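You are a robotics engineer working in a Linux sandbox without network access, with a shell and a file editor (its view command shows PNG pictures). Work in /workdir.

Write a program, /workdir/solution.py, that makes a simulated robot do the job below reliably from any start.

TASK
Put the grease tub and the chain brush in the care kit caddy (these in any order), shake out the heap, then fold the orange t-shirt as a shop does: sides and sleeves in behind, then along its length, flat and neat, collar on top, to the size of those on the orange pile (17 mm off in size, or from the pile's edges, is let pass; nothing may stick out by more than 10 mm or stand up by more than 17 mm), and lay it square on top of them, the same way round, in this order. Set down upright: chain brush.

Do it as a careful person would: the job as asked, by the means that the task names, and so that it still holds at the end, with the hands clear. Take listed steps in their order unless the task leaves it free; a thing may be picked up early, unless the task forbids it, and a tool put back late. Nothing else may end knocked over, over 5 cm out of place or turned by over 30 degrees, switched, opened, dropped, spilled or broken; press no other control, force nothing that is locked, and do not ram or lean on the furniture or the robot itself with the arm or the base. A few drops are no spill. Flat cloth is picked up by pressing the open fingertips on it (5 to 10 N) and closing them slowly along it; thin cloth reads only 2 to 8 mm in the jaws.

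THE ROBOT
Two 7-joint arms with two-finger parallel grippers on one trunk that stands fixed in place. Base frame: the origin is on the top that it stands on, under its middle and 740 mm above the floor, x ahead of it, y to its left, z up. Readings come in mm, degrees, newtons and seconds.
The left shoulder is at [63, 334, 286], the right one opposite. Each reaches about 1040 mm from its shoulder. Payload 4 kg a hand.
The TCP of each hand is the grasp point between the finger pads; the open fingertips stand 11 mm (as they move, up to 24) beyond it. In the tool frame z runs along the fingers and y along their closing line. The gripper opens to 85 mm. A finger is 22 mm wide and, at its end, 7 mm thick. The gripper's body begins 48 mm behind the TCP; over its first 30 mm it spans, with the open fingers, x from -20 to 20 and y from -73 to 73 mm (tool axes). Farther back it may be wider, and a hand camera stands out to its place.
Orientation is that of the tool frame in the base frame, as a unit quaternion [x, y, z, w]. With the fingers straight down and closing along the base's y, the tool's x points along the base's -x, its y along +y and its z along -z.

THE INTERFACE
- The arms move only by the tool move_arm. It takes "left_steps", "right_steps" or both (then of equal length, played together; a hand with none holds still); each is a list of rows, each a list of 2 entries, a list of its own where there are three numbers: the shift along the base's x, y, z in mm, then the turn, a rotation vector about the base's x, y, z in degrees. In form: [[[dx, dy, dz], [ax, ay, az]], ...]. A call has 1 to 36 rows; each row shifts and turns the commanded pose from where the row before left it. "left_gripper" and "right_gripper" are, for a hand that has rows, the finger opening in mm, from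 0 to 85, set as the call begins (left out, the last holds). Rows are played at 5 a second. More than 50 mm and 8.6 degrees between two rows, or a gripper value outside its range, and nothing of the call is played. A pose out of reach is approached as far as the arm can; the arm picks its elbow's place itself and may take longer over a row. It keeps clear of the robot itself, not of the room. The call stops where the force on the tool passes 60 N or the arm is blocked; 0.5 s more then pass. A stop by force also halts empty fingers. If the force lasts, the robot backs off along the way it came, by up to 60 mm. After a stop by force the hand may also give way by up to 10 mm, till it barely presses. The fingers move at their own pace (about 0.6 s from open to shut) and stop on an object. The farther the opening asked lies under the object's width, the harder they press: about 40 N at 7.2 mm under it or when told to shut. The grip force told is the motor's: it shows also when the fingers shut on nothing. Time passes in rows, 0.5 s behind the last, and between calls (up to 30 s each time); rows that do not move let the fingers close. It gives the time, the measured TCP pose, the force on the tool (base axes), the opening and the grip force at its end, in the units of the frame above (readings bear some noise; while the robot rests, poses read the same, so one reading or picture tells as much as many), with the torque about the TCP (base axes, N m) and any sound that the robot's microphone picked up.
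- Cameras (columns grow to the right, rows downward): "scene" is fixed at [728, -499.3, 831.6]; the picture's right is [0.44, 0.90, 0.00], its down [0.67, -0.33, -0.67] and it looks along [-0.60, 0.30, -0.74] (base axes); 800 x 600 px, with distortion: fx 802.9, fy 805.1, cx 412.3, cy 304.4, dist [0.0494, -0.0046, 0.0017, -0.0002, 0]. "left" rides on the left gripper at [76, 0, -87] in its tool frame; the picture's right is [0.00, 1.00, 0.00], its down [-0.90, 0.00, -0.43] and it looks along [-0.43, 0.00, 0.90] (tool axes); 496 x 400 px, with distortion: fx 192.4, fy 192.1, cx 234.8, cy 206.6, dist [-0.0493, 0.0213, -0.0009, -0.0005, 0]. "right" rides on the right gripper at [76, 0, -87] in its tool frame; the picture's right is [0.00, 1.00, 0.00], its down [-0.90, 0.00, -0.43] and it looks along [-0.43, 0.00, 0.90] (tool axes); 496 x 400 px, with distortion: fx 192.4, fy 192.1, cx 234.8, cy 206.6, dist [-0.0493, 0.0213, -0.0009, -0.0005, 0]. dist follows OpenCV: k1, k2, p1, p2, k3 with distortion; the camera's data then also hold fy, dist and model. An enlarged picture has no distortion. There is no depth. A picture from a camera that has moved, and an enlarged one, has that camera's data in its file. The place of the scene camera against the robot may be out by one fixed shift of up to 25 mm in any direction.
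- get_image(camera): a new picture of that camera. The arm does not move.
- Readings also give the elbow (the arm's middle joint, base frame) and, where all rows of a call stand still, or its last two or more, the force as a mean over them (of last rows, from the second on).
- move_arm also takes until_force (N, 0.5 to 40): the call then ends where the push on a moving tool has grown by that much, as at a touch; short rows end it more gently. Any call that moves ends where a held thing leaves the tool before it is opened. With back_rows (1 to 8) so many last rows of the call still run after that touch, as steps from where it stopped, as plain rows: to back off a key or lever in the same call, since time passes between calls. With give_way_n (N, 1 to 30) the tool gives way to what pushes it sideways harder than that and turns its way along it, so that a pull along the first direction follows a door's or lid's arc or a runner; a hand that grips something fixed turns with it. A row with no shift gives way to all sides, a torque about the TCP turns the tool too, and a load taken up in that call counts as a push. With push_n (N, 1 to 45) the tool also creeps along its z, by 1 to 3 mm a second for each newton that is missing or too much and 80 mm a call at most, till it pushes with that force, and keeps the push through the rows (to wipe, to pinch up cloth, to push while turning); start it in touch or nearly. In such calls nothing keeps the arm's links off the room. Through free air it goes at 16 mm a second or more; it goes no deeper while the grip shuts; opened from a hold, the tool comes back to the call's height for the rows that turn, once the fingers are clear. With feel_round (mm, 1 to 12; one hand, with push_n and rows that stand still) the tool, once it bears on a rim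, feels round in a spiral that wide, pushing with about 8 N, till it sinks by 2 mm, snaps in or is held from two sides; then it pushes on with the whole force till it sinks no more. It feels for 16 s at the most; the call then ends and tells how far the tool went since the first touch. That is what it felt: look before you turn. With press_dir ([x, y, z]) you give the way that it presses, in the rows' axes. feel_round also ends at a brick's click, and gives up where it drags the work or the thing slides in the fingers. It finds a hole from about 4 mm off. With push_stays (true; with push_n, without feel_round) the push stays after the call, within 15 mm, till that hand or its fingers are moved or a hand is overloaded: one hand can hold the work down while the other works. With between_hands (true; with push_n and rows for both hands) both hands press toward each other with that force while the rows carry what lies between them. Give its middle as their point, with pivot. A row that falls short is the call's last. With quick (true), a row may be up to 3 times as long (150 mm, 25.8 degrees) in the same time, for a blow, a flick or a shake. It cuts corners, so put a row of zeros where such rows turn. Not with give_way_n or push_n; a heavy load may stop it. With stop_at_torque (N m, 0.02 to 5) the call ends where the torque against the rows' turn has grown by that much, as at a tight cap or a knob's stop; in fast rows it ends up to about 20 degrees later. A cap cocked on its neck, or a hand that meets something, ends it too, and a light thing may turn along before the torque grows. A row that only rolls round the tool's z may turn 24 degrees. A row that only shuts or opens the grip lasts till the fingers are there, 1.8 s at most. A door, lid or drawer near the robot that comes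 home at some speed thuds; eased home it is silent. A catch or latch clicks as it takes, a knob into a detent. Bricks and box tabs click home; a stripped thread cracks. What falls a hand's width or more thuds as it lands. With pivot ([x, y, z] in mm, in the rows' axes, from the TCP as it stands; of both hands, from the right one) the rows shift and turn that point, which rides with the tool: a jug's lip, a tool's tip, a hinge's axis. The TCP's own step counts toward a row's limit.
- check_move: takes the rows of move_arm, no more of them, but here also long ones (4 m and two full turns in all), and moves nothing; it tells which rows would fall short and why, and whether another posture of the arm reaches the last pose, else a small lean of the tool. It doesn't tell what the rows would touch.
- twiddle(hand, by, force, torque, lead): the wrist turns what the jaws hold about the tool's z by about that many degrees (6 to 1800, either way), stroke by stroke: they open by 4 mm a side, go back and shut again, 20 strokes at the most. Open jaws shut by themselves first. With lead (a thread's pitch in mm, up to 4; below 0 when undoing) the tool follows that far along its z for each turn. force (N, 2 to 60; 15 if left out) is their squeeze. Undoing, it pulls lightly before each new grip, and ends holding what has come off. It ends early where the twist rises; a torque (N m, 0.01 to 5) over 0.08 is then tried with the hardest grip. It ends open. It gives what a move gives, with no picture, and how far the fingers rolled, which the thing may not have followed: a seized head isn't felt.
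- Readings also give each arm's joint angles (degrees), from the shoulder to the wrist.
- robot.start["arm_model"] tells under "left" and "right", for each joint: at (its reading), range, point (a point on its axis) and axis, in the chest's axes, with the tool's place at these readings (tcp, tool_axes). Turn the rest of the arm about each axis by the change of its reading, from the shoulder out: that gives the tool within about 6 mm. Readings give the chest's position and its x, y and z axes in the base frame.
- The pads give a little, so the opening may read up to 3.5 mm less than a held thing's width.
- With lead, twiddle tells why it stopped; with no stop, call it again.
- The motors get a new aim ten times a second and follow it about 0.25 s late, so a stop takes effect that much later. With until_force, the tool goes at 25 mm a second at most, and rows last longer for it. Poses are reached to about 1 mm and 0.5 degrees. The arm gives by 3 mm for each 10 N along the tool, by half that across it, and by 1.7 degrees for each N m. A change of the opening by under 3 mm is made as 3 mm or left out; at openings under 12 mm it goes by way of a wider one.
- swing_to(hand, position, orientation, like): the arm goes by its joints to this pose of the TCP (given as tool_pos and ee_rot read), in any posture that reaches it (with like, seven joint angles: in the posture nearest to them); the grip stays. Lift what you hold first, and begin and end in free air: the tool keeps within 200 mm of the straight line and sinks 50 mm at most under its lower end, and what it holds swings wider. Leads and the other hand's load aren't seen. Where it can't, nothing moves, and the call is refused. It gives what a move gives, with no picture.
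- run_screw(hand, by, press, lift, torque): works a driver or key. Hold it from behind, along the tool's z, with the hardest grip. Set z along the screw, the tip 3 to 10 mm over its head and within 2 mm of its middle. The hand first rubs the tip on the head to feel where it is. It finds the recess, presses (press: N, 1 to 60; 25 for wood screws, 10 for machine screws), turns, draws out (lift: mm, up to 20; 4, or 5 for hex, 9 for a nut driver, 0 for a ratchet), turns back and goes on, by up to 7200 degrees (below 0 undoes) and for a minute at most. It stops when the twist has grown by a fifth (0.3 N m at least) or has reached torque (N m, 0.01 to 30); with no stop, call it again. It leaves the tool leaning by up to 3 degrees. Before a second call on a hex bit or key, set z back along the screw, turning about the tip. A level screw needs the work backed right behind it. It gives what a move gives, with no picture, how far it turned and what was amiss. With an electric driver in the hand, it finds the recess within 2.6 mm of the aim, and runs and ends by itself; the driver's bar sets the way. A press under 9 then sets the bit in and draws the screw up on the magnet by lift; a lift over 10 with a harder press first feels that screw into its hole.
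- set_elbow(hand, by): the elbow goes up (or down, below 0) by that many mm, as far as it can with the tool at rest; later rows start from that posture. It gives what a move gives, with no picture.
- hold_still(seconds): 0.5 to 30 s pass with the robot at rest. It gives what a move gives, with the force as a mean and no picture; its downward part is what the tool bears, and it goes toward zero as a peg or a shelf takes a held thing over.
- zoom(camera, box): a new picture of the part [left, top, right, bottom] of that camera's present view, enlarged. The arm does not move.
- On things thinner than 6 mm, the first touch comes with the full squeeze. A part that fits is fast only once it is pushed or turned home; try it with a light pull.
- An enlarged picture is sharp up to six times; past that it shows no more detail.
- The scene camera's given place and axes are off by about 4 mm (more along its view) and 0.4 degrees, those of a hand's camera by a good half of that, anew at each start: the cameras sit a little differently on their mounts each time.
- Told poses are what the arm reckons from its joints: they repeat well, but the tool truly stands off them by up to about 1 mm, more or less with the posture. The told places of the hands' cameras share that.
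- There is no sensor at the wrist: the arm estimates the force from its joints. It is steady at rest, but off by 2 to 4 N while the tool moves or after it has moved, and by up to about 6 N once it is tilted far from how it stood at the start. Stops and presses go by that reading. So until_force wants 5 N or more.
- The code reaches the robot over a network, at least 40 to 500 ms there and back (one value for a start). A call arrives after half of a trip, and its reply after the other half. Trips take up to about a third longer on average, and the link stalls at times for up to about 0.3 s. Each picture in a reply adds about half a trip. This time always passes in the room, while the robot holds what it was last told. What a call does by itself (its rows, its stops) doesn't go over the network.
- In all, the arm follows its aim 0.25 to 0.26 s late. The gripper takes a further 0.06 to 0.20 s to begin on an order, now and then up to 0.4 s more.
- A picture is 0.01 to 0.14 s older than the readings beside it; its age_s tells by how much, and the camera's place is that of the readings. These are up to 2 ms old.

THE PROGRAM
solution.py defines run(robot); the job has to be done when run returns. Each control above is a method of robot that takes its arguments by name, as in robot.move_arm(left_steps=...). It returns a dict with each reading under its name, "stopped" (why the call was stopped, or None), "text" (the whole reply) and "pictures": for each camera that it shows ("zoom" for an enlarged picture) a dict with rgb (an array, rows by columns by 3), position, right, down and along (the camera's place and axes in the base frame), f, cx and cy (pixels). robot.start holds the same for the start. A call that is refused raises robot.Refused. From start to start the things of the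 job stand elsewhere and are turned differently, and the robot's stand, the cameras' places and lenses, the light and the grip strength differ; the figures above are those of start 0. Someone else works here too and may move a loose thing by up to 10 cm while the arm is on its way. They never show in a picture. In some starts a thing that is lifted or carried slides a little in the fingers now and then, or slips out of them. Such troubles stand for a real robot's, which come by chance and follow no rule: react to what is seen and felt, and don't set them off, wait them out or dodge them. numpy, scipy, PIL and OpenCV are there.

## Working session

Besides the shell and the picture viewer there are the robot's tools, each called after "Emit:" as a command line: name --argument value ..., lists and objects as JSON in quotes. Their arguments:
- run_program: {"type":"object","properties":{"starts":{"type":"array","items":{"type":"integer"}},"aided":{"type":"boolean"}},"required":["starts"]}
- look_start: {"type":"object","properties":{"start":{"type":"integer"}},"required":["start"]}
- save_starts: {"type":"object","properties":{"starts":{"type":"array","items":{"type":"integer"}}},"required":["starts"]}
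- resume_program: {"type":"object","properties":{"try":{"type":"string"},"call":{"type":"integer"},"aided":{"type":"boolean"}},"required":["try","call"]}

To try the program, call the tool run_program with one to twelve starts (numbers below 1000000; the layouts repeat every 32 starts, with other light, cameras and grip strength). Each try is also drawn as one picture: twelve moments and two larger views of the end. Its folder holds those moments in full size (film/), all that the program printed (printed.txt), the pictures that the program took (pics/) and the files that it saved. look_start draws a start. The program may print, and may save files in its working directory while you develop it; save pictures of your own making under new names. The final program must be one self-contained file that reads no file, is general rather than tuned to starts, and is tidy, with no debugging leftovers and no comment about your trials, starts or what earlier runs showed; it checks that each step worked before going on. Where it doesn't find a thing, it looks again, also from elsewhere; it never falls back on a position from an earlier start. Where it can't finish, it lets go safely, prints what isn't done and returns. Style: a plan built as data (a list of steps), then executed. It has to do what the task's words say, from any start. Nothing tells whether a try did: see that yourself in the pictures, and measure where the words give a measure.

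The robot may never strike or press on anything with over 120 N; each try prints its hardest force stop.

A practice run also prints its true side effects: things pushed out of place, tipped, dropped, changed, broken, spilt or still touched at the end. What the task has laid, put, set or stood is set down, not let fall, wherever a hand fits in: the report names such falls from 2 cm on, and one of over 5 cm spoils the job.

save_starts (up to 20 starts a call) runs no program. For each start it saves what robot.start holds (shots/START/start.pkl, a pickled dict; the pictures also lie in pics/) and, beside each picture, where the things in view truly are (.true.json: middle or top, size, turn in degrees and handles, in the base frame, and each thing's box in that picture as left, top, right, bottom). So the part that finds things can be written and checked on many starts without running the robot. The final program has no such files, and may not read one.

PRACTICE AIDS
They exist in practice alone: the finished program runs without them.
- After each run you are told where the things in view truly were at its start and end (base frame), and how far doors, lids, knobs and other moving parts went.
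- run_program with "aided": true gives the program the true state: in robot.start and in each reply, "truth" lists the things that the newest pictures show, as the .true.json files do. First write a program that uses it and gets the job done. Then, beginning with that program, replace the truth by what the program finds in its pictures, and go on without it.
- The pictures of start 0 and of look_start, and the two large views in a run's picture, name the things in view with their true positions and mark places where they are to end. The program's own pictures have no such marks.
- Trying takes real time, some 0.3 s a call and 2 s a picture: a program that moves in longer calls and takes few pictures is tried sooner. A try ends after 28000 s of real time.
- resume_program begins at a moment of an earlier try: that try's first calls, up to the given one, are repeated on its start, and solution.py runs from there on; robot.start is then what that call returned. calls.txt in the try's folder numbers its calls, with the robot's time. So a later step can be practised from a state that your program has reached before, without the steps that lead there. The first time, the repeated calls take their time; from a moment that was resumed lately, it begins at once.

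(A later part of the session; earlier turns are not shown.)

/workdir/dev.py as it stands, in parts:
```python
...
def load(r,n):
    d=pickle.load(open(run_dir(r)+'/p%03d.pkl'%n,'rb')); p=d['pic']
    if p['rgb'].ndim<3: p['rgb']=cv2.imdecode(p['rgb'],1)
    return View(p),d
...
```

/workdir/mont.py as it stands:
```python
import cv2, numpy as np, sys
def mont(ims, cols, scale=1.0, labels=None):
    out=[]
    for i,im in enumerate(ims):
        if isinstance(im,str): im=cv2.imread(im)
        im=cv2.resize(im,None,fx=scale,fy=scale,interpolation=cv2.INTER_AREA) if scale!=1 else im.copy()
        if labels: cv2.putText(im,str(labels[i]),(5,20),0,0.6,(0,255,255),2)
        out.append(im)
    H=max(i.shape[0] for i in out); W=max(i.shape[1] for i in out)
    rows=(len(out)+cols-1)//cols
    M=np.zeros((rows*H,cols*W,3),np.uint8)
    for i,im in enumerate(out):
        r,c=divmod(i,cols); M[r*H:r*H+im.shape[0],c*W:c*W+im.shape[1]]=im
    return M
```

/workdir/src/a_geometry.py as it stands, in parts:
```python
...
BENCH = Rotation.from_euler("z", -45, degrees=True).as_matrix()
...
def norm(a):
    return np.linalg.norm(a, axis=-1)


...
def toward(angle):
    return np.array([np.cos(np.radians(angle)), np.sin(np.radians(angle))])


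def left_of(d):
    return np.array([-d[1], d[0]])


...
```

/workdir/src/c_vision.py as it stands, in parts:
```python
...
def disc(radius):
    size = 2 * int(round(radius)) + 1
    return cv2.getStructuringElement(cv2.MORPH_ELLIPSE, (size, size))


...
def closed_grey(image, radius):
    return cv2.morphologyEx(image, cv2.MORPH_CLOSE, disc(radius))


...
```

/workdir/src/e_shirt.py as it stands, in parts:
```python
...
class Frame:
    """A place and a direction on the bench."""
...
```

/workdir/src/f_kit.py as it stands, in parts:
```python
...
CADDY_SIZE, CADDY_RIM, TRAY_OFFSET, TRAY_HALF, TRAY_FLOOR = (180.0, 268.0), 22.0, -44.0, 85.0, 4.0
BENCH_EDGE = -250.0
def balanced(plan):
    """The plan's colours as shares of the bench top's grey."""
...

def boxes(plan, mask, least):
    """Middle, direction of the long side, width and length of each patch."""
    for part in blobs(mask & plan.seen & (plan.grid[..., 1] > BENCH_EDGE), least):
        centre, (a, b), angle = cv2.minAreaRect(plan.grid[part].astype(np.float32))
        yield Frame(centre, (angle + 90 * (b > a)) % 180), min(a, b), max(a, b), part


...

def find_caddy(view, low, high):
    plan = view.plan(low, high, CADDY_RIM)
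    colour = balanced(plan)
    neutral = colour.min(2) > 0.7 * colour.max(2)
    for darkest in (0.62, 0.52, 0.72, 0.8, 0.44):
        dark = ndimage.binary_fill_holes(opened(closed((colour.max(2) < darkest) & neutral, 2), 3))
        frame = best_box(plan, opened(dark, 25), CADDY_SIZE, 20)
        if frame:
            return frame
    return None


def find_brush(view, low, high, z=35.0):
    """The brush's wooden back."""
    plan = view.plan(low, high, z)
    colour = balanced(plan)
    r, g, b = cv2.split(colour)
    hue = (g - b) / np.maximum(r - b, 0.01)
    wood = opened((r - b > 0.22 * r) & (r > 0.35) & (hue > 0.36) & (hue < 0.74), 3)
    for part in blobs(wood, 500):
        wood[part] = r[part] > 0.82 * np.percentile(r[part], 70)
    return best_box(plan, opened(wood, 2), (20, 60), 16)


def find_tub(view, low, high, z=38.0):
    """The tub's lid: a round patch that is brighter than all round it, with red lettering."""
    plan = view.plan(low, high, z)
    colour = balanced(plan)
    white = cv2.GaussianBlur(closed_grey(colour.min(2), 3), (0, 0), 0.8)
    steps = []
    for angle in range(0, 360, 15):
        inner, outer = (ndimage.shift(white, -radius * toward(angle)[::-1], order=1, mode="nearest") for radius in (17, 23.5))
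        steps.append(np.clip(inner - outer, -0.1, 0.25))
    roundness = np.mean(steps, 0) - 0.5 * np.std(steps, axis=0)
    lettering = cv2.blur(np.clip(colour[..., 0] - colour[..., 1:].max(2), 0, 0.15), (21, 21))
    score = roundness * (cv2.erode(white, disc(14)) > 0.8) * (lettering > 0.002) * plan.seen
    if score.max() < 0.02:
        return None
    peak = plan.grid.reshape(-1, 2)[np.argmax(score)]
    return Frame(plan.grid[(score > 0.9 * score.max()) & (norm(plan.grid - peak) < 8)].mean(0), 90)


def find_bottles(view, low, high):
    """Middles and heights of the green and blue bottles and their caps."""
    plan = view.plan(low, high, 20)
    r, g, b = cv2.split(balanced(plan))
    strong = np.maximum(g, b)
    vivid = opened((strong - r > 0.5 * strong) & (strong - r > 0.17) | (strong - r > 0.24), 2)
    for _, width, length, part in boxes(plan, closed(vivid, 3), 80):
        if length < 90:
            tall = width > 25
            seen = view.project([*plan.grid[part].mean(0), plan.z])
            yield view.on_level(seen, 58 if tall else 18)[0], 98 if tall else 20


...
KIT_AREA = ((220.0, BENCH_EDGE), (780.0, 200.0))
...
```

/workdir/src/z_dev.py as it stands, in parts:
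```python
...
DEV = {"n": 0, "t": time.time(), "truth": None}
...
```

```bash
cd /workdir && cat dev.py t5.py pics.py; ls runs/029_start3 runs/029_start0; cat runs/029_start0/log.txt | cut -c1-200
```

```text
import glob
for _f in sorted(glob.glob('/workdir/src/[a-y]_*.py'))+['/workdir/src/z_dev.py']: exec(compile(open(_f).read(),_f,'exec'))
from mont import mont
def run_dir(r): return sorted(glob.glob('/workdir/runs/'+r+'*'))[0] if '_' not in r else '/workdir/runs/'+r
def load(r,n):
    d=pickle.load(open(run_dir(r)+'/p%03d.pkl'%n,'rb')); p=d['pic']
    if p['rgb'].ndim<3: p['rgb']=cv2.imdecode(p['rgb'],1)
    return View(p),d
def bgr(x): return np.ascontiguousarray(x[:,:,::-1])
def pim(plan): return np.ascontiguousarray(plan.rgb[::-1,:,::-1])
from dev import *
for r in sorted(glob.glob('runs/028_*')):
    out=[]
    for n in (2,7,9):
        v,d=load(r[5:],n); T={t['name']:t for t in load(r[5:],2)[1]['truth'] if 'centre' in t}
        P=lambda k:(BENCH.T@T[k]['centre'])[:2]
        lo,hi=((250,-250),(760,180)) if n==2 else (P('grease tub' if n==7 else 'chain brush')-110,P('grease tub' if n==7 else 'chain brush')+110)
        t0=time.time()
        for k,f in (('care kit caddy',find_caddy),('grease tub',find_tub),('chain brush',find_brush)):
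            if n==7 and k!='grease tub' or n==9 and k!='chain brush': continue
            F=f(v,lo,hi)
            out.append(k[:2]+(' None' if F is None else '(%.0f,%.0f,%.0f)'%(*(F.origin-P(k)),(F.angle-T[k]['yaw']-135+90)%180-90 if k!='grease tub' else 0)))
        if n==2: out.append(str([((c-[P('care kit caddy')[0]-145,0]).round().astype(int).tolist(),h) for c,h in find_bottles(v,lo,hi)]))
    print(r[14:],*out)
"montage of pictures: run:n run:n ..."
from dev import *
import sys
ims=[];lab=[]
sc=float(sys.argv[1])
for a in sys.argv[2:]:
    r,n=a.split(':')
    for d in sorted(glob.glob('runs/'+r+('' if 'start' in r else '_*'))):
        for k in n.split(','):
            try: im=bgr(load(d[5:],int(k))[0].rgb)
            except FileNotFoundError: continue
            f=sc*min(800/im.shape[1],600/im.shape[0]); ims.append(cv2.resize(im,None,fx=f,fy=f,interpolation=cv2.INTER_AREA)); lab.append(d[5:]+':'+k)
cv2.imwrite('v/a.png',mont(ims,min(len(ims),int(1650/(800*sc))),1,lab))
runs/029_start0:
calls.txt
film
film.png
log.txt
p001.pkl
p002.pkl
p003.pkl
p004.pkl
p005.pkl
p006.pkl
p007.pkl
p008.pkl
p009.pkl
p010.pkl
p011.pkl
p012.pkl
p013.pkl
p014.pkl
p015.pkl
p016.pkl
p017.pkl
p018.pkl
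p019.pkl
p020.pkl
pics
printed.txt
solution.py

runs/029_start3:
calls.txt
film
film.png
log.txt
p001.pkl
p002.pkl
p003.pkl
p004.pkl
p005.pkl
p006.pkl
pics
printed.txt
solution.py
#1 l 10 r  2 t3.4 [40, 199, 380, -80, 0, 0] e0.7 F [0, 0, -1] gap 40.5  sw-4 q7 65 
#2 r 33 r  4 t10.6 [490, -77, 359, 90, 0, 0] e1.8 F [2, -1, 0] gap 85.1  sw-4 q7 57 
#3 pic 1 right  [[95, 221, 3], [156, 232, 2], [163, 158, 1], [144, 351, 2], [205, 247, 2]] open 0.22 top 65.0
#4 pic 2 right zoom [[95, 221, 3], [156, 232, 2], [163, 158, 1], [144, 351, 2], [205, 247, 2]] open 0.22 top 65.0
#5 r  8 r  4 t14.8 [356, 4, 103, 60, -4, -7] e0.2 F [1, 1, 1] gap 60.0  sw-3 q7 -9 
#6 pic 3 right  [[95, 221, 3], [156, 232, 2], [163, 158, 1], [144, 351, 2], [205, 247, 2]] open 0.22 top 65.0
hover grease tub [350.  -5.  24.  60.  -4.  -7.] [1.9 1.5]
#7 r  3 r  1 t16.3 [352, -4, 24, 60, -4, -7] e0.1 F [0, -1, 3] gap 60.0  sw-4 q7 -13 TIGHT {'things': (4, 3)}
#8 r  3 r  3 t18.2 [352, -4, 24, 60, -4, -7] e0.3 F [0, -1, 3] gap 40.1  sw-4 q7 -13 TIGHT {'things': (4, 0)}
#9 r  9 r  3 t20.6 [525, -77, 58, 60, -4, -7] e0.6 F [-1, 0, 1] gap 40.1  sw-2 q7 21 TIGHT {'things': (4, 0)}
   > stopped in row 7 (right hand): the force on the tool changed by as much as was asked; the commanded pose now lies on the row's line, as far along as the tool got
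#10 r  7 r  3 t22.8 [524, -77, 28, 60, -4, -7] e4.5 F [-1, 0, 4] gap 40.1 {'until_force': 7} sw-2 q7 19 
#11 r  2 r  1 t24.0 [525, -77, 28, 60, -4, -7] e1.3 F [-2, 1, 2] gap 60.0  sw-2 q7 19 
#12 r  3 r  1 t25.2 [533, -63, 137, 60, -4, -7] e1.5 F [1, 1, 2] gap 60.0  sw-2 q7 23 
#13 r  7 r  1 t27.3 [490, -79, 359, 90, 1, 0] e0.7 F [3, 0, 0] gap 60.0  sw2 q7 64 
#14 pic 4 right  [[95, 221, 3], [156, 232, 2], [163, 158, 1], [144, 351, 2], [205, 247, 2]] open 0.22 top 65.0
#15 pic 5 right zoom [[95, 221, 3], [156, 232, 2], [163, 158, 1], [144, 351, 2], [205, 247, 2]] open 0.22 top 65.0
TROUBLE the grease tub is not in the caddy
#16 r  2 r  2 t29.2 [490, -78, 359, 90, 0, 0] e0.4 F [3, -1, -1] gap 60.0  sw2 q7 63 
#17 r  2 r  2 t30.2 [490, -78, 439, 90, 0, 0] e0.6 F [0, 1, 0] gap 59.7  sw2 q7 63 
#18 r  3 r  1 t31.4 [491, -79, 359, 90, 0, 0] e1.1 F [1, -1, 2] gap 60.0  sw1 q7 63 
#19 pic 6 right  [[95, 221, 3], [156, 232, 2], [163, 158, 1], [144, 351, 2], [205, 247, 2]] open 0.22 top 65.0
#20 pic 7 right zoom [[95, 221, 3], [156, 232, 2], [163, 158, 1], [144, 351, 2], [205, 247, 2]] open 0.22 top 65.0
#21 r  8 r  4 t35.6 [520, -77, 92, 90, 0, 0] e0.8 F [1, 0, 1] gap 60.0  sw-1 q7 62 
#22 pic 8 right  [[95, 221, 3], [156, 232, 2], [163, 158, 1], [144, 351, 2], [205, 247, 2]] open 0.22 top 65.0
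hover grease tub [520. -77.  12.  90.   0.   0.] [ 1.  -2.3]
#23 r  3 r  2 t37.0 [522, -79, 12, 90, 0, 0] e0.4 F [0, 1, 2] gap 60.0  sw-2 q7 60 
#24 r  3 r  1 t38.7 [522, -79, 12, 90, 0, 0] e0.3 F [-1, 1, 1] gap 40.1  sw-2 q7 60 
#25 r  4 r  1 t40.1 [526, -76, 46, 90, 0, 0] e0.8 F [1, -1, 0] gap 40.1  sw-2 q7 60 
#26 r  7 r  2 t42.1 [527, -77, 12, 90, 0, 0] e0.8 F [0, 0, 0] gap 40.1 {'until_force': 7} sw-2 q7 59 
#27 r  2 r  1 t43.3 [527, -77, 12, 90, 0, 0] e0.8 F [0, 0, 1] gap 60.0  sw-2 q7 59 
#28 r  3 r  1 t44.7 [527, -77, 123, 90, 0, 0] e1.1 F [1, 1, 0] gap 60.0  sw-1 q7 63 
#29 r  7 r  1 t46.7 [490, -79, 359, 90, 1, 0] e0.6 F [1, 0, -2] gap 60.0  sw2 q7 64 
#30 pic 9 right  [[95, 221, 3], [156, 232, 2], [163, 158, 1], [144, 351, 2], [205, 247, 2]] open 0.22 top 65.0
#31 pic 10 right zoom [[95, 221, 3], [156, 232, 2], [163, 158, 1], [144, 351, 2], [205, 247, 2]] open 0.22 top 65.0
TROUBLE the grease tub is not in the caddy
#32 r  2 r  1 t48.5 [490, -78, 359, 90, 0, 0] e0.8 F [1, 0, 0] gap 60.0  sw2 q7 64 
#33 r  2 r  1 t49.5 [491, -79, 439, 90, 0, 0] e0.9 F [1, 1, 0] gap 60.0  sw2 q7 64 
#34 r  3 r  1 t50.8 [489, -78, 359, 90, 0, 0] e0.9 F [2, 0, 1] gap 60.0  sw2 q7 64 
#35 pic 11 right  [[95, 221, 3], [156, 232, 2], [163, 158, 1], [144, 351, 2], [205, 247, 2]] open 0.22 top 65.0
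#36 pic 12 right zoom [[95, 221, 3], [156, 232, 2], [163, 158, 1], [144, 351, 2], [205, 247, 2]] open 0.22 top 65.0
#37 r  8 r  4 t54.9 [524, -76, 92, 90, 0, 0] e0.4 F [1, 0, 2] gap 60.0  sw-1 q7 63 
#38 pic 13 right  [[95, 221, 3], [156, 232, 2], [163, 158, 1], [144, 351, 2], [205, 247, 2]] open 0.22 top 65.0
hover grease tub [523. -76.  12.  90.   0.   0.] [ 1.3 -1.6]
#39 r  3 r  1 t56.3 [525, -78, 12, 90, 0, 0] e0.1 F [0, 0, 2] gap 60.0  sw-1 q7 61 
#40 r  3 r  1 t57.9 [525, -78, 12, 90, 0, 0] e0.2 F [0, 0, 1] gap 40.1  sw-1 q7 61 
#41 r  4 r  1 t59.4 [526, -77, 46, 90, 0, 0] e0.6 F [0, -1, 0] gap 40.1  sw-2 q7 61 
#42 r  7 r  2 t61.4 [527, -76, 12, 90, 0, 0] e1.2 F [-1, 0, 2] gap 40.1 {'until_force': 7} sw-1 q7 60 
#43 r  2 r  1 t62.6 [527, -76, 12, 90, 0, 0] e1.2 F [0, 1, 1] gap 60.0  sw-1 q7 60 
#44 r  3 r  1 t63.8 [526, -76, 122, 90, 0, 0] e0.7 F [0, -1, -1] gap 60.0  sw-1 q7 63 
#45 r  7 r  2 t65.8 [490, -79, 359, 90, 0, 0] e0.4 F [1, 0, -1] gap 60.0  sw2 q7 64 
#46 pic 14 right  [[95, 221, 3], [156, 232, 2], [163, 158, 1], [144, 351, 2], [205, 247, 2]] open 0.22 top 65.0
#47 pic 15 right zoom [[95, 221, 3], [156, 232, 2], [163, 158, 1], [144, 351, 2], [205, 247, 2]] open 0.22 top 65.0
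TROUBLE the grease tub is not in the caddy
#48 r  2 r  1 t67.6 [491, -78, 359, 90, 0, 0] e1.0 F [1, 0, 0] gap 60.0  sw2 q7 64 
#49 r  2 r  1 t68.6 [490, -79, 439, 90, 0, 0] e0.3 F [-1, 0, 0] gap 60.0  sw2 q7 63 
#50 r  3 r  1 t69.9 [489, -78, 359, 90, 0, 0] e0.7 F [0, 0, 3] gap 60.0  sw2 q7 64 
#51 pic 16 right  [[95, 221, 3], [156, 232, 2], [163, 158, 1], [144, 351, 2], [205, 247, 2]] open 0.22 top 65.0
#52 pic 17 right zoom [[95, 221, 3], [156, 232, 2], [163, 158, 1], [144, 351, 2], [205, 247, 2]] open 0.22 top 65.0
#53 r 27 r  4 t77.1 [359, -63, 86, -95, -6, -23] e1.5 F [2, 4, 3] gap 40.1  sw47 q7 -105 TIGHT {'other arm': (1, 27)}
#54 pic 18 right  [[95, 221, 3], [156, 232, 2], [163, 158, 1], [144, 351, 2], [205, 247, 2]] open 0.22 top 65.0
hover chain brush [351. -93.  12. -95.  -6. -23.] [ 3.3 -3.6]
#55 r  3 r  1 t78.5 [354, -97, 11, -95, -7, -23] e0.8 F [0, 3, 3] gap 40.1  sw45 q7 -90 TIGHT {'other arm': (2, 0)}
#56 r  3 r  1 t80.6 [354, -97, 12, -95, -6, -23] e0.4 F [0, 2, 3] gap 19.9  sw45 q7 -90 
#57 r  7 r  2 t82.6 [471, -142, 45, -95, -7, -23] e1.4 F [-1, 2, 2] gap 19.9  sw46 q7 -79 
   > stopped in row 6 (right hand): the force on the tool changed by as much as was asked; the commanded pose now lies on the row's line, as far along as the tool got
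#58 r  7 r  2 t84.5 [471, -142, 23, -95, -7, -23] e10.6 F [2, 3, 2] gap 19.9 {'until_force': 7} sw45 q7 -77 
#59 r  2 r  1 t85.7 [471, -141, 24, -95, -7, -23] e1.9 F [2, 2, 3] gap 39.5  sw46 q7 -77 
#60 r  3 r  1 t86.9 [483, -99, 124, -95, -6, -23] e2.0 F [0, 1, 0] gap 39.5  sw49 q7 -90 
#61 r 27 r  3 t93.0 [490, -78, 359, 90, 0, 0] e0.8 F [0, -1, -3] gap 39.5  sw12 q7 73 
#62 swing right [-60. -11. -32. 100.  -6.  89.  73.] [-16. -10.   1. 101.   0.  88.  62.] 95.7 [ 0.3  0.5  0.1 -0.2  0.   0.1]  gap 39.5
#63 pic 19 right  [[95, 221, 3], [156, 232, 2], [163, 158, 1], [144, 351, 2], [205, 247, 2]] open 0.22 top 65.0
#64 pic 20 right zoom [[95, 221, 3], [156, 232, 2], [163, 158, 1], [144, 351, 2], [205, 247, 2]] open 0.22 top 65.0
```

```bash
cd /workdir && cat > t6.py <<'E'
from dev import *
for r,ns in (('029_start3',(2,4,6)),('029_start16',(2,4,6)),('029_start0',(2,5,10,20))):
  for n in ns:
    v,d=load(r,n); T={t['name']:t for t in d['truth'] if 'centre' in t}
    out=[]
    for k,f in (('care kit caddy',find_caddy),('grease tub',find_tub),('chain brush',find_brush)):
        F=f(v,*KIT_AREA)
        out.append(k+(' None' if F is None else str((F.origin.round(),round(F.angle))))+' true '+(str((BENCH.T@T[k]['centre']).round()) if k in T else '?'))
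    print(r,n,*out)
E
python3 t6.py; python3 pics.py 0.68 029_start3:2,4,6 029_start16:2 029_start0:2,5
```

```text
029_start3 2 care kit caddy None true [498. -75.  11.] grease tub(array([367., -17.]), 90) true [367. -19.  19.] chain brush(array([363., -90.]), 90) true [363. -93.  18.]
029_start3 4 care kit caddy None true [498. -75.  11.] grease tub(array([369., -17.]), 90) true [367. -19.  19.] chain brush(array([365., -91.]), 91) true [363. -93.  18.]
029_start3 6 care kit caddy None true [498. -75.  11.] grease tub(array([365., -16.]), 90) true [367. -19.  19.] chain brush(array([362., -90.]), 90) true [363. -93.  18.]
029_start16 2 care kit caddy None true [498. -75.  11.] grease tub(array([362.,  -6.]), 90) true [360.  -5.  19.] chain brush(array([355., -79.]), 77) true [354. -78.  18.]
029_start16 4 care kit caddy None true [498. -75.  11.] grease tub(array([360.,  -6.]), 90) true [360.  -5.  19.] chain brush(array([354., -80.]), 77) true [354. -78.  18.]
029_start16 6 care kit caddy None true [498. -75.  11.] grease tub(array([362.,  -5.]), 90) true [360.  -5.  19.] chain brush(array([355., -79.]), 77) true [354. -78.  18.]
029_start0 2 care kit caddy(array([495., -68.]), 90) true [498. -75.  11.] grease tub(array([350.,  -5.]), 90) true [352.  -7.  19.] chain brush(array([351., -93.]), 86) true [353. -95.  18.]
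029_start0 5 care kit caddy(array([496., -68.]), 90) true [498. -75.  11.] grease tub(array([ 607., -108.]), 90) true [523. -79.  23.] chain brush(array([351., -93.]), 85) true [353. -95.  18.]
029_start0 10 care kit caddy(array([496., -68.]), 90) true [498. -75.  11.] grease tub(array([ 607., -107.]), 90) true [526. -78.  23.] chain brush(array([351., -93.]), 86) true [353. -95.  18.]
029_start0 20 care kit caddy(array([494., -68.]), 90) true [498. -75.  11.] grease tub(array([ 607., -106.]), 90) true [527. -76.  23.] chain brush(array([ 467., -142.]), 85) true [ 470. -144.   22.]
```

View /workdir/v/a.png

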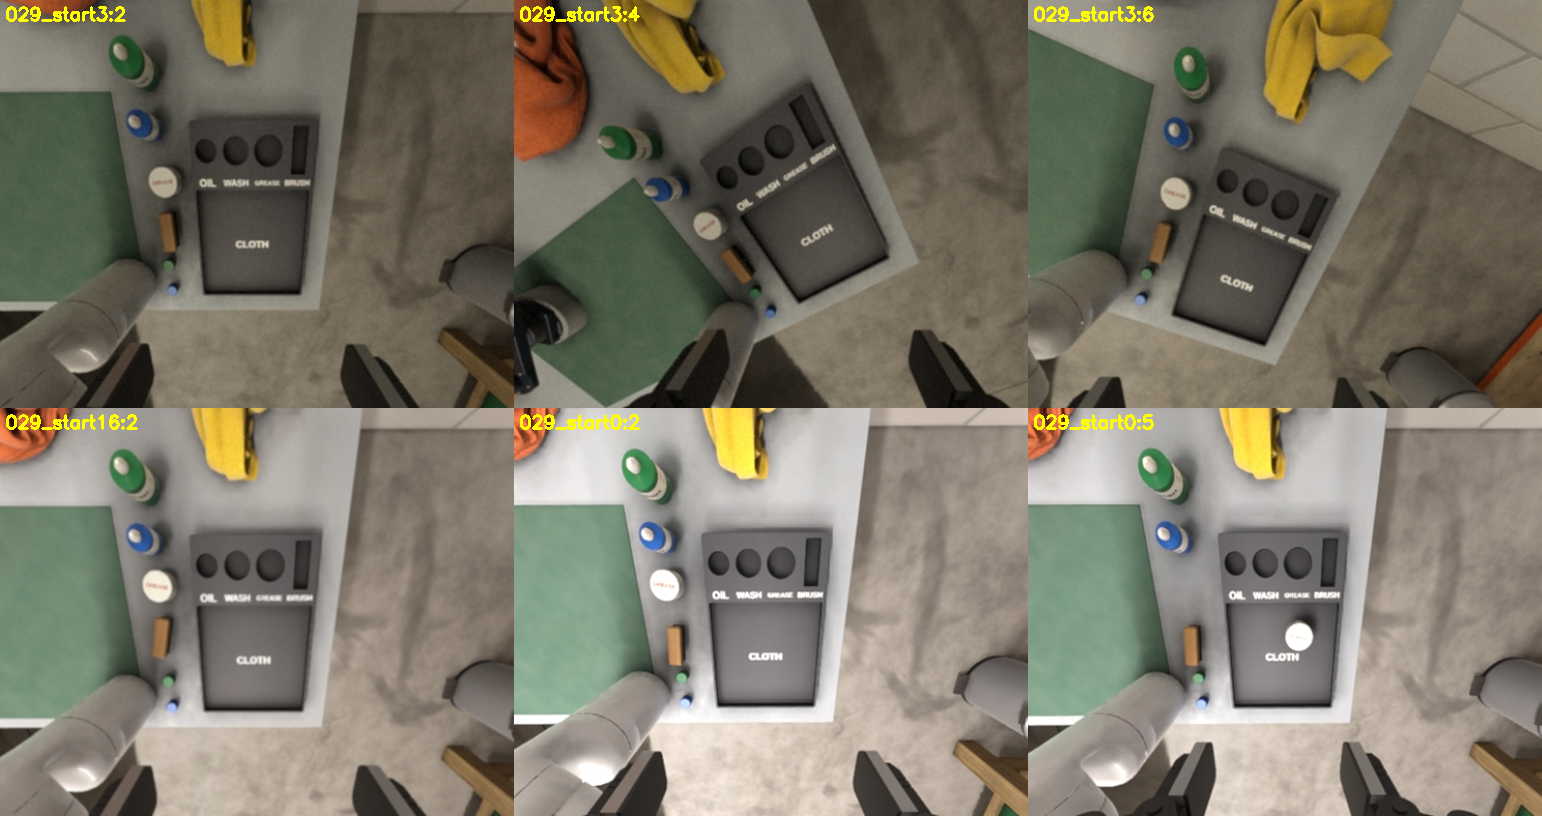

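```bash
cd /workdir && ls start0/pics shots/0 shots/0/pics; python3 -c "
import json
for f in ['000_scene','000_right']:
    import glob
    for g in glob.glob('shots/0/pics/'+f+'*.true.json'):
        d=json.load(open(g))
        for t in (d if isinstance(d,list) else d.get('things',d)):
            if any(k in t.get('name','') for k in ('caddy','grease','brush')): print(g,t)
"
```

```text
shots/0:
pics
start.pkl

shots/0/pics:
000_left.json
000_left.png
000_left.true.json
000_right.json
000_right.png
000_right.true.json
000_scene.json
000_scene.png
000_scene.true.json

start0/pics:
000_left.json
000_left.png
000_right.json
000_right.png
000_scene.json
000_scene.png
shots/0/pics/000_scene.true.json {'name': 'grease tub', 'centre': [244.0, -254.0, 19.0], 'size': [40.0, 40.0, 38.0], 'yaw': -53.0, 'tilt': 0, 'foot_top_z': [0.0, 38.0], 'box': [398, 396, 433, 442]}
shots/0/pics/000_scene.true.json {'name': 'care kit caddy', 'top': [268.0, -436.0, 4.0], 'size': [170.0, 170.0], 'yaw': -45.0}
shots/0/pics/000_scene.true.json {'name': 'chain brush', 'centre': [182.0, -317.0, 18.0], 'size': [20.0, 60.0, 36.0], 'yaw': -50.0, 'tilt': 0, 'foot_top_z': [0.0, 36.0], 'box': [321, 379, 371, 423]}
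shots/0/pics/000_scene.true.json {'name': 'care kit caddy', 'centre': [299.0, -405.0, 11.0], 'size': [180.0, 268.0, 22.0], 'yaw': -45.0, 'tilt': 0, 'foot_top_z': [0.0, 22.0], 'box': [162, 410, 454, 617]}
shots/0/pics/000_right.true.json {'name': 'grease tub', 'centre': [244.0, -254.0, 19.0], 'size': [40.0, 40.0, 38.0], 'yaw': -53.0, 'tilt': 0, 'foot_top_z': [0.0, 38.0], 'box': [383, 63, 426, 95]}
shots/0/pics/000_right.true.json {'name': 'care kit caddy', 'top': [268.0, -436.0, 4.0], 'size': [170.0, 170.0], 'yaw': -45.0}
shots/0/pics/000_right.true.json {'name': 'chain brush', 'centre': [182.0, -317.0, 18.0], 'size': [20.0, 60.0, 36.0], 'yaw': -50.0, 'tilt': 0, 'foot_top_z': [0.0, 36.0], 'box': [358, 1, 400, 58]}
shots/0/pics/000_right.true.json {'name': 'care kit caddy', 'centre': [299.0, -405.0, 11.0], 'size': [180.0, 268.0, 22.0], 'yaw': -45.0, 'tilt': 0, 'foot_top_z': [0.0, 22.0], 'box': [224, -4, 391, 195]}
```

View /workdir/start0/pics/000_right.png

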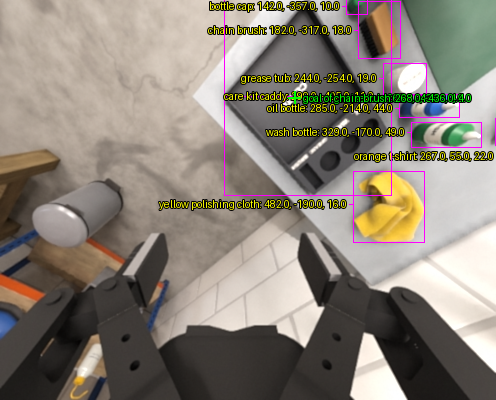

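View /workdir/runs/029_start0/film.png

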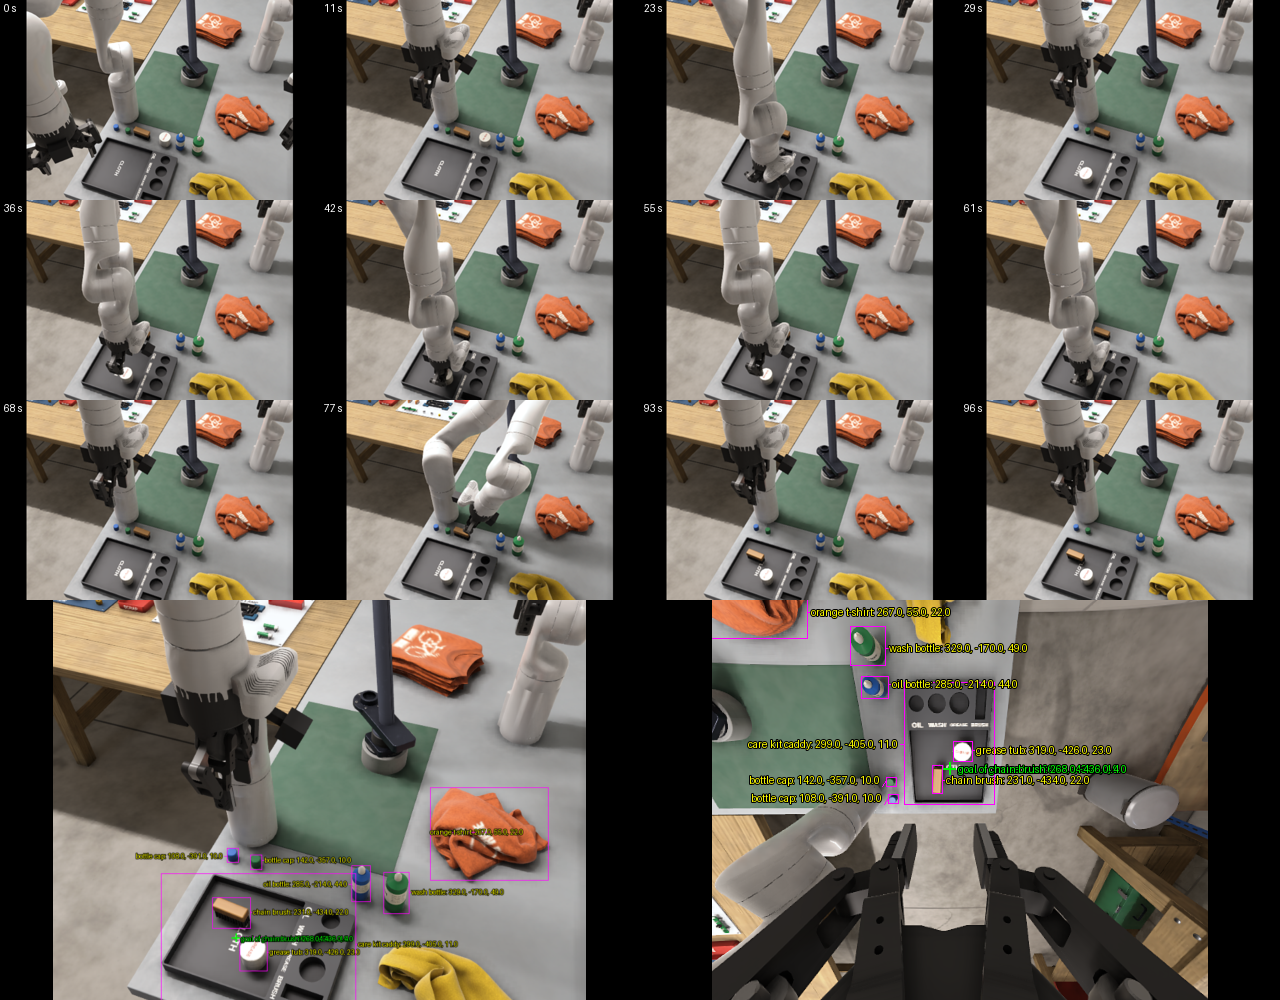

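```bash
cd /workdir && python3 - <<'E'
import re
s=open('src/f_kit.py').read()
a=s.index('def find_caddy'); b=s.index('def find_brush')
s=s[:a]+'''def find_caddy(view, low, high):
    """The caddy: a box of its size that is darker than the bench on all four sides."""
    plan = view.plan(low, high, CADDY_RIM, 2)
    grey = np.log(cv2.GaussianBlur(plan.rgb, (0, 0), 0.7).max(2) + 10.0).astype(np.float32)
    best, found = 0.08, None
    for angle in range(60, 121, 3):
        sides = []
        for turn, reach, length in ((0, *CADDY_SIZE[::-1]), (90, *CADDY_SIZE), (180, *CADDY_SIZE[::-1]), (270, *CADDY_SIZE)):
            out = toward(angle + turn)
            step = np.clip(seen_at(plan, grey, 6 * out) - seen_at(plan, grey, -4 * out), -0.2, 0.5)
            sides.append(np.mean([seen_at(plan, step, reach / 2 * out + share * length * left_of(out))
                                  for share in np.linspace(-0.45, 0.45, 10)], 0))
        score = (np.min(sides, 0) + np.mean(sides, 0)) / 2 * (np.min(sides, 0) > 0.04)
        if score.max() > best:
            best, found = score.max(), Frame(summit(plan, score), angle)
    log("caddy", round(best, 2)) #DEV
    return found


'''+s[b:]
a=s.index('def find_tub'); b=s.index('def find_bottles')
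s=s[:a]+'''def find_tub(view, low, high, z=38.0):
    """The tub's lid: a round white patch that is brighter than all round it."""
    plan = view.plan(low, high, z)
    white = cv2.GaussianBlur(closed_grey(balanced(plan).min(2), 3), (0, 0), 0.8)
    steps = [np.clip(seen_at(plan, white, 17 * toward(angle)) - seen_at(plan, white, 23.5 * toward(angle)), -0.1, 0.25)
             for angle in range(0, 360, 15)]
    roundness = (np.mean(steps, 0) + np.percentile(steps, 25, axis=0)) / 2
    score = roundness * (cv2.erode(white, disc(14)) > 0.8) * plan.seen * (plan.grid[..., 1] > BENCH_EDGE)
    DEV["tub"] = (score.max(), score[norm(plan.grid - summit(plan, score)) > 25].max()) #DEV
    return Frame(summit(plan, score), 90) if score.max() > 0.04 else None


'''+s[b:]
s=s.replace('''def boxes(plan, mask, least):''','''def seen_at(plan, image, offset):
    """What each place of a plan finds in an image, so far away from itself."""
    shift = np.column_stack([np.eye(2), -np.asarray(offset) / plan.scale])
    return cv2.warpAffine(image, shift, image.shape[::-1], borderMode=cv2.BORDER_REPLICATE)


def summit(plan, score):
    peak = plan.grid.reshape(-1, 2)[np.argmax(score)]
    return plan.grid[(score >= 0.9 * score.max()) & (norm(plan.grid - peak) < 8)].mean(0)


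def boxes(plan, mask, least):''')
open('src/f_kit.py','w').write(s)
E
cat > t6.py <<'E'
from dev import *
import sys
LOG=[]
def log(*a): LOG.append(a)
rows=[]
for r in sorted(sum([glob.glob('runs/%s_*'%k) for k in sys.argv[1:]],[])):
  for f in sorted(glob.glob(r+'/p*.pkl')):
    n=int(f[-7:-4]); v,d=load(r[5:],n)
    if d['camera']!='right' or not d['truth']: continue
    T={t['name']:t for t in d['truth'] if 'centre' in t}
    P=lambda k:(BENCH.T@T[k]['centre'])[:2]
    z=d['aim']['right'][2]
    zoom=not v.dist.any()
    out=[];bad=False
    if z>250 and zoom and 'care kit caddy' in T: jobs=[('care kit caddy',find_caddy,KIT_AREA),('grease tub',find_tub,KIT_AREA),('chain brush',find_brush,KIT_AREA)]
    elif z<150 and not zoom: jobs=[(k,f,(P(k)-130,P(k)+130)) for k,f in (('grease tub',find_tub),('chain brush',find_brush)) if k in T and norm(P(k)-d['aim']['right'][:2])<45]
    else: continue
    for k,fn,area in jobs:
        if k not in T: continue
        t0=time.time(); F=fn(v,*area); dt=time.time()-t0
        e=None if F is None else F.origin-P(k)
        if e is None or norm(e)>(10 if 'caddy' in k else 5): bad=True
        extra=LOG[-1][1] if 'caddy' in k else np.round(DEV['tub'],2) if 'tub' in k else ''
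        rows.append((k,z>250,e,extra,dt))
        out.append('%s %s %s'%(k[:2],None if e is None else e.round(),extra))
    if bad: print(r[5:],n,*out)
for k in ('care kit caddy','grease tub','chain brush'):
  for high in (True,False):
    R=[x for x in rows if x[0]==k and x[1]==high and x[2] is not None]
    if R:
        E=np.array([x[2] for x in R]); X=np.array([x[3] for x in R])
        print(k,high,len(R),E.mean(0).round(1),E.std(0).round(1),'t',round(np.mean([x[4] for x in R]),2),(X.min(0),X.max(0)) if 'brush' not in k else '')
E
python3 t6.py 028 029
```

```text
Traceback (most recent call last):
  File "/workdir/t6.py", line 23, in <module>
    extra=LOG[-1][1] if 'caddy' in k else np.round(DEV['tub'],2) if 'tub' in k else ''
          ~~~^^^^
IndexError: list index out of range
```

```bash
cd /workdir && sed -i 's/^def log(\*a): LOG.append(a)/import dev; dev.log=lambda *a: LOG.append(a)/' t6.py && python3 t6.py 028 029
```

```text
028_start33 2 ca [-2. 11.] 0.5 gr [0. 4.] [0.25 0.1 ] ch [0. 4.] 
028_start63 2 ca [-3.  5.] 0.47 gr [-4.  0.] [0.25 0.1 ] ch [-5. -1.] 
029_start24 2 ca [ 4. 11.] 0.47 gr [3. 3.] [0.25 0.1 ] ch [2. 2.] 
029_start24 5 ca [ 4. 10.] 0.49 gr [3. 3.] [0.25 0.1 ] ch [2. 2.] 
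029_start24 8 ca [ 4. 12.] 0.49 gr [4. 3.] [0.25 0.09] ch [3. 2.] 
care kit caddy True 57 [-0.1  6.3] [2.5 2.2] t 0.25 (np.float32(0.4), np.float32(0.5))
grease tub True 57 [-0.2  0.3] [2.3 1.6] t 0.18 (array([0.25, 0.08], dtype=float32), array([0.25, 0.11], dtype=float32))
grease tub False 14 [0.2 0.1] [1.5 1.5] t 0.05 (array([0.25, 0.07], dtype=float32), array([0.25, 0.23], dtype=float32))
chain brush True 57 [-0.2  0.2] [2.2 1.9] t 0.04 
chain brush False 12 [ 0.5 -1.3] [1.8 1.5] t 0.01 
```

```bash
cd /workdir && cat pilev.py hm.py fr.py; cat runs/026_start11/log.txt | cut -c1-220 | tail -32; python3 - <<'E'
from dev import *
v,d=load('026_start11',10)
for t in d['truth']:
    if 'orange' in t['name'] : print(t)
E
```

```text
"pilev.py run:n ... : plan in the true pile frame; other pics as run:n:raw"
from dev import *
import sys
ims=[];lab=[]
for a in sys.argv[1:]:
    r,n,*k=a.split(':'); v,d=load(r,int(n))
    if k and k[0]=='raw':
        im=bgr(v.rgb); s=430/max(im.shape[:2]); im=cv2.resize(im,None,fx=s,fy=s,interpolation=cv2.INTER_AREA); im=np.pad(im,((0,430-im.shape[0]),(0,430-im.shape[1]),(0,0)))
    else:
        ts=[]
        for m in range(int(n),0,-1):
            ts+=[t for t in load(r,m)[1]['truth'] or [] if t['name'].startswith('folded') and t['centre'][2]>45]
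            if ts: break
        t=ts[0]; F=Frame((BENCH.T@t['centre'])[:2],135+t['yaw'])
        X,Y=np.meshgrid(np.arange(430)*.7-150,150-np.arange(430)*.7); P=F.place(-X,Y)
        px=v.project(np.dstack([P,np.full_like(X,float(k[0]) if k else 76)])).astype(np.float32); im=bgr(cv2.remap(v.rgb,px[...,0],px[...,1],cv2.INTER_CUBIC))
        cv2.rectangle(im,(int((150-92)/.7),int((150-108)/.7)),(int((150+92)/.7),int((150+114)/.7)),(255,255,0),1)
    ims.append(im); lab.append(a)
cv2.imwrite('v/a.png',mont(ims,4,1,lab))
"hm.py 'u,v,angle' z0 run:n,n,n ... : relief about a centre"
from dev import *
import sys
ims=[];lab=[]
for a in sys.argv[3:]:
    r,ns=a.split(':'); vs=[load(r,int(n))[0] for n in ns.split(',')]; z0=float(sys.argv[2])
    if sys.argv[1]=='pile':
        t=[t for t in load(r,int(ns.split(',')[0]))[1]['truth'] if t['name'].startswith('folded') and t['centre'][2]>45][0]; F=Frame((BENCH.T@t['centre'])[:2],135+t['yaw'])
    else: u,v_,ang=eval(sys.argv[1]); F=Frame((u,v_),ang)
    X,Y=np.meshgrid(np.arange(-130,130,1.),np.arange(150,-150,-1.)); P=F.place(-X,Y)
    t0=time.time(); H=relief(vs,P,np.arange(z0-4,z0+62,1.5))
    px=vs[0].project(np.dstack([P,ndimage.gaussian_filter(H,3)])).astype(np.float32); rgb=cv2.remap(vs[0].rgb,px[...,0],px[...,1],cv2.INTER_CUBIC)
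    m=ndimage.binary_fill_holes(closed(orange(rgb),4)); inner=~grown(~m,8)
    print(a,'%.1fs'%(time.time()-t0),'pct 5,25,50,75,95,99.5',np.percentile(H[inner]-z0,[5,25,50,75,95,99.5]).round(0))
    c=cv2.applyColorMap(np.clip((H-z0)*255/50,0,255).astype(np.uint8),cv2.COLORMAP_TURBO); c[~m]//=4
    for im in (bgr(rgb),c):
        im=cv2.resize(im,None,fx=1.5,fy=1.5); cv2.rectangle(im,(int((130-92)*1.5),int((150-108)*1.5)),(int((130+92)*1.5),int((150+114)*1.5)),(255,255,255),1); ims.append(im); lab.append(a)
    for y in range(45,280,30):
        for x in range(50,220,32): cv2.putText(ims[-1],'%d'%(H[y,x]-z0),(int(x*1.5)-7,int(y*1.5)+4),0,0.4,(0,0,0),1)
cv2.imwrite('v/a.png',mont(ims,min(4,len(ims)),1,lab))
"plans in a frame: fr.py 'u,v,angle' 'x0,x1,y0,y1' scale run:n[:z] ..."
from dev import *
import sys
u,v_,ang=eval(sys.argv[1]); x0,x1,y0,y1=eval(sys.argv[2]); sc=float(sys.argv[3]); F=Frame((u,v_),ang); ims=[];lab=[]
for a in sys.argv[4:]:
    r,n,*z=a.split(':'); v,d=load(r,int(n)); z=float(z[0]) if z else 6
    X,Y=np.meshgrid(np.arange(x0,x1,sc),np.arange(y1,y0,-sc)); P=F.place(X,Y)
    px=v.project(np.dstack([P,np.full_like(X,z)])).astype(np.float32); im=bgr(cv2.remap(v.rgb,px[...,0],px[...,1],cv2.INTER_LINEAR))
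    for x in range(-300,301,50):
        if x0<=x<x1: c=int((x-x0)/sc); im[::5,c]=(255,255,0); cv2.putText(im,str(x),(c+2,im.shape[0]-4),0,0.35,(255,255,0),1)
    for y in range(-500,301,50):
        if y0<y<=y1: c=int((y1-y)/sc); im[c,::5]=(255,255,0); cv2.putText(im,str(y),(0,c-2),0,0.35,(255,255,0),1)
    for t in d['truth'] or []:
        if t['name']=='orange t-shirt':
            for c in t['own_corners']+[t['neck']]:
                o=F.own((BENCH.T@c)[:2]); cv2.circle(im,(int((o[0]-x0)/sc),int((y1-o[1])/sc)),3,(0,255,0),-1)
    ims.append(im); lab.append(a)
cv2.imwrite('v/a.png',mont(ims,min(len(ims),max(1,int(1700/ims[0].shape[1]))),1,lab))
#1 pic 1 left  [[325, 122, 4], [354, 181, 16], [279, 122, 10], [282, 206, 10], [361, 128, 2]] open 0.27 top 41.0
#2 pic 2 left zoom [[325, 122, 4], [354, 181, 16], [279, 122, 10], [282, 206, 10], [361, 128, 2]] open 0.27 top 41.0
middle 3.1916224362845496 -225.5535314158946 [-89.21670458  98.99892089]
#3 l  6 r  2 t187.4 [175, 195, 120, -106, 0, 0] e1.1 F [2, 0, 3] gap 29.9  sw12 q7 78 
#3 r  6 r  2 t187.4 [470, 59, 200, -20, 0, 0] e1.2 F [1, -2, 2] gap 30.4  sw-2 q7 -73 
#4 l  5 r  5 t189.1 [179, 194, 3, -107, 1, 0] e3.9 F [-1, -1, 9] gap 51.2  sw11 q7 69 
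#5 l  2 r 15 t191.4 [179, 194, 5, -107, 1, 0] e5.8 F [0, -1, 12] gap 6.5  sw11 q7 68 
True
#6 l 14 r 21 t195.2 [254, 173, 300, -107, 0, 0] e1.2 F [1, 0, -2] gap 6.5  sw14 q7 83 
#7 pic 3 scene  [[262, 127, 137], [283, 208, 138], [249, 136, 189], [276, 214, 208], [228, 184, 106]] open 0.09 top 329.0
#8 pic 4 scene zoom [[269, 126, 138], [291, 204, 138], [255, 134, 189], [281, 211, 208], [236, 182, 105]] open 0.1 top 329.0
#9 pic 5 left  [[267, 127, 137], [285, 207, 138], [252, 135, 189], [276, 214, 208], [228, 185, 106]] open 0.09 top 329.0
#10 l 22 r 25 t201.6 [-243, 131, 310, -194, 0, 4] e1.2 F [1, -1, 1] gap 6.0  sw-61 q7 143 
#11 l  4 r  5 t203.1 [-243, 131, 310, -194, 0, 4] e1.4 F [1, -2, 0] gap 6.0  sw-60 q7 143 
#12 pic 6 scene  [[-290, 124, 135], [-216, 99, 141], [-279, 141, 197], [-206, 107, 212], [-231, 165, 116]] open 0.1 top 338.0
#13 pic 7 scene zoom [[-288, 124, 135], [-216, 103, 140], [-279, 142, 197], [-206, 109, 212], [-231, 168, 116]] open 0.1 top 338.0
#14 pic 8 left  [[-289, 124, 135], [-216, 100, 141], [-279, 141, 197], [-206, 107, 212], [-232, 165, 116]] open 0.1 top 338.0
#15 l 10 r 12 t207.0 [-258, 72, 225, -194, 0, 0] e0.6 F [1, 2, 1] gap 6.0  sw-56 q7 143 TIGHT {'wall': (5, 4)}
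#16 pic 9 scene  [[-305, 98, 64], [-220, 60, 65], [-290, 86, 111], [-217, 52, 128], [-236, 130, 61]] open 0.12 top 253.0
#17 pic 10 scene zoom [[-305, 98, 64], [-220, 60, 65], [-290, 86, 111], [-218, 51, 128], [-236, 130, 61]] open 0.12 top 253.0
#18 pic 11 left  [[-305, 98, 64], [-220, 60, 65], [-290, 86, 111], [-217, 52, 128], [-236, 130, 61]] open 0.12 top 253.0
#19 l 14 r 23 t211.7 [-295, -75, 70, -194, 0, 0] e2.3 F [0, 3, 8] gap 6.0  sw-54 q7 148 
#20 pic 12 scene  [[-315, 65, 69], [-225, 45, 71], [-307, 30, 94], [-226, -8, 83], [-249, 100, 79]] open 0.23 top 114.0
#21 pic 13 scene zoom [[-315, 65, 69], [-224, 45, 71], [-307, 30, 94], [-226, -8, 83], [-249, 100, 79]] open 0.23 top 114.0
#22 pic 14 left  [[-315, 65, 69], [-224, 45, 71], [-307, 30, 94], [-226, -8, 83], [-249, 100, 79]] open 0.23 top 114.0
#23 l  2 r 15 t215.3 [-295, -76, 72, -194, 0, 0] e3.8 F [1, 0, -1] gap 49.7  sw-54 q7 148 
#24 l 11 r  9 t218.2 [-252, 52, 337, -120, 0, 0] e1.9 F [0, -1, 0] gap 49.9  sw-75 q7 79 
#25 pic 15 left  [[-317, 68, 66], [-223, 46, 69], [-306, 33, 94], [-223, -6, 84], [-247, 102, 78]] open 0.27 top 107.0
#26 pic 16 left zoom [[-317, 68, 66], [-223, 46, 69], [-306, 33, 94], [-223, -6, 84], [-247, 102, 78]] open 0.27 top 107.0
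#27 pic 17 scene  [[-317, 68, 66], [-223, 46, 69], [-306, 33, 94], [-223, -6, 84], [-247, 102, 78]] open 0.27 top 107.0
#28 pic 18 scene zoom [[-317, 68, 66], [-223, 46, 69], [-306, 33, 94], [-223, -6, 84], [-247, 102, 78]] open 0.27 top 107.0
{'name': 'orange t-shirt', 'centre': [-131.0, 232.0, 153.0], 'corners': [[-63.0, 184.0, 228.0], [-76.0, 307.0, 52.0], [-185.0, 296.0, 239.0], [-145.0, 169.0, 77.0]], 'top_z': 253.0, 'own_corners': [[-147.0, 285.0, 64.0], [-113.0, 198.0, 65.0], [-144.0, 266.0, 111.0], [-118.0, 190.0, 128.0]], 'lies_open': 0.12, 'neck': [-75.0, 259.0, 61.0]}
{'name': 'folded orange t-shirt', 'centre': [-176.0, 207.0, 52.0], 'size': [189.0, 229.0, 21.0], 'yaw': -59.0, 'tilt': 0, 'foot_top_z': [42.0, 62.0]}
{'name': 'folded orange t-shirt', 'centre': [-163.0, 206.0, 31.0], 'size': [189.0, 229.0, 21.0], 'yaw': -58.0, 'tilt': 0, 'foot_top_z': [18.0, 43.0]}
{'name': 'folded orange t-shirt', 'centre': [-173.0, 209.0, 10.0], 'size': [189.0, 229.0, 21.0], 'yaw': -61.0, 'tilt': 0, 'foot_top_z': [-2.0, 22.0]}
```

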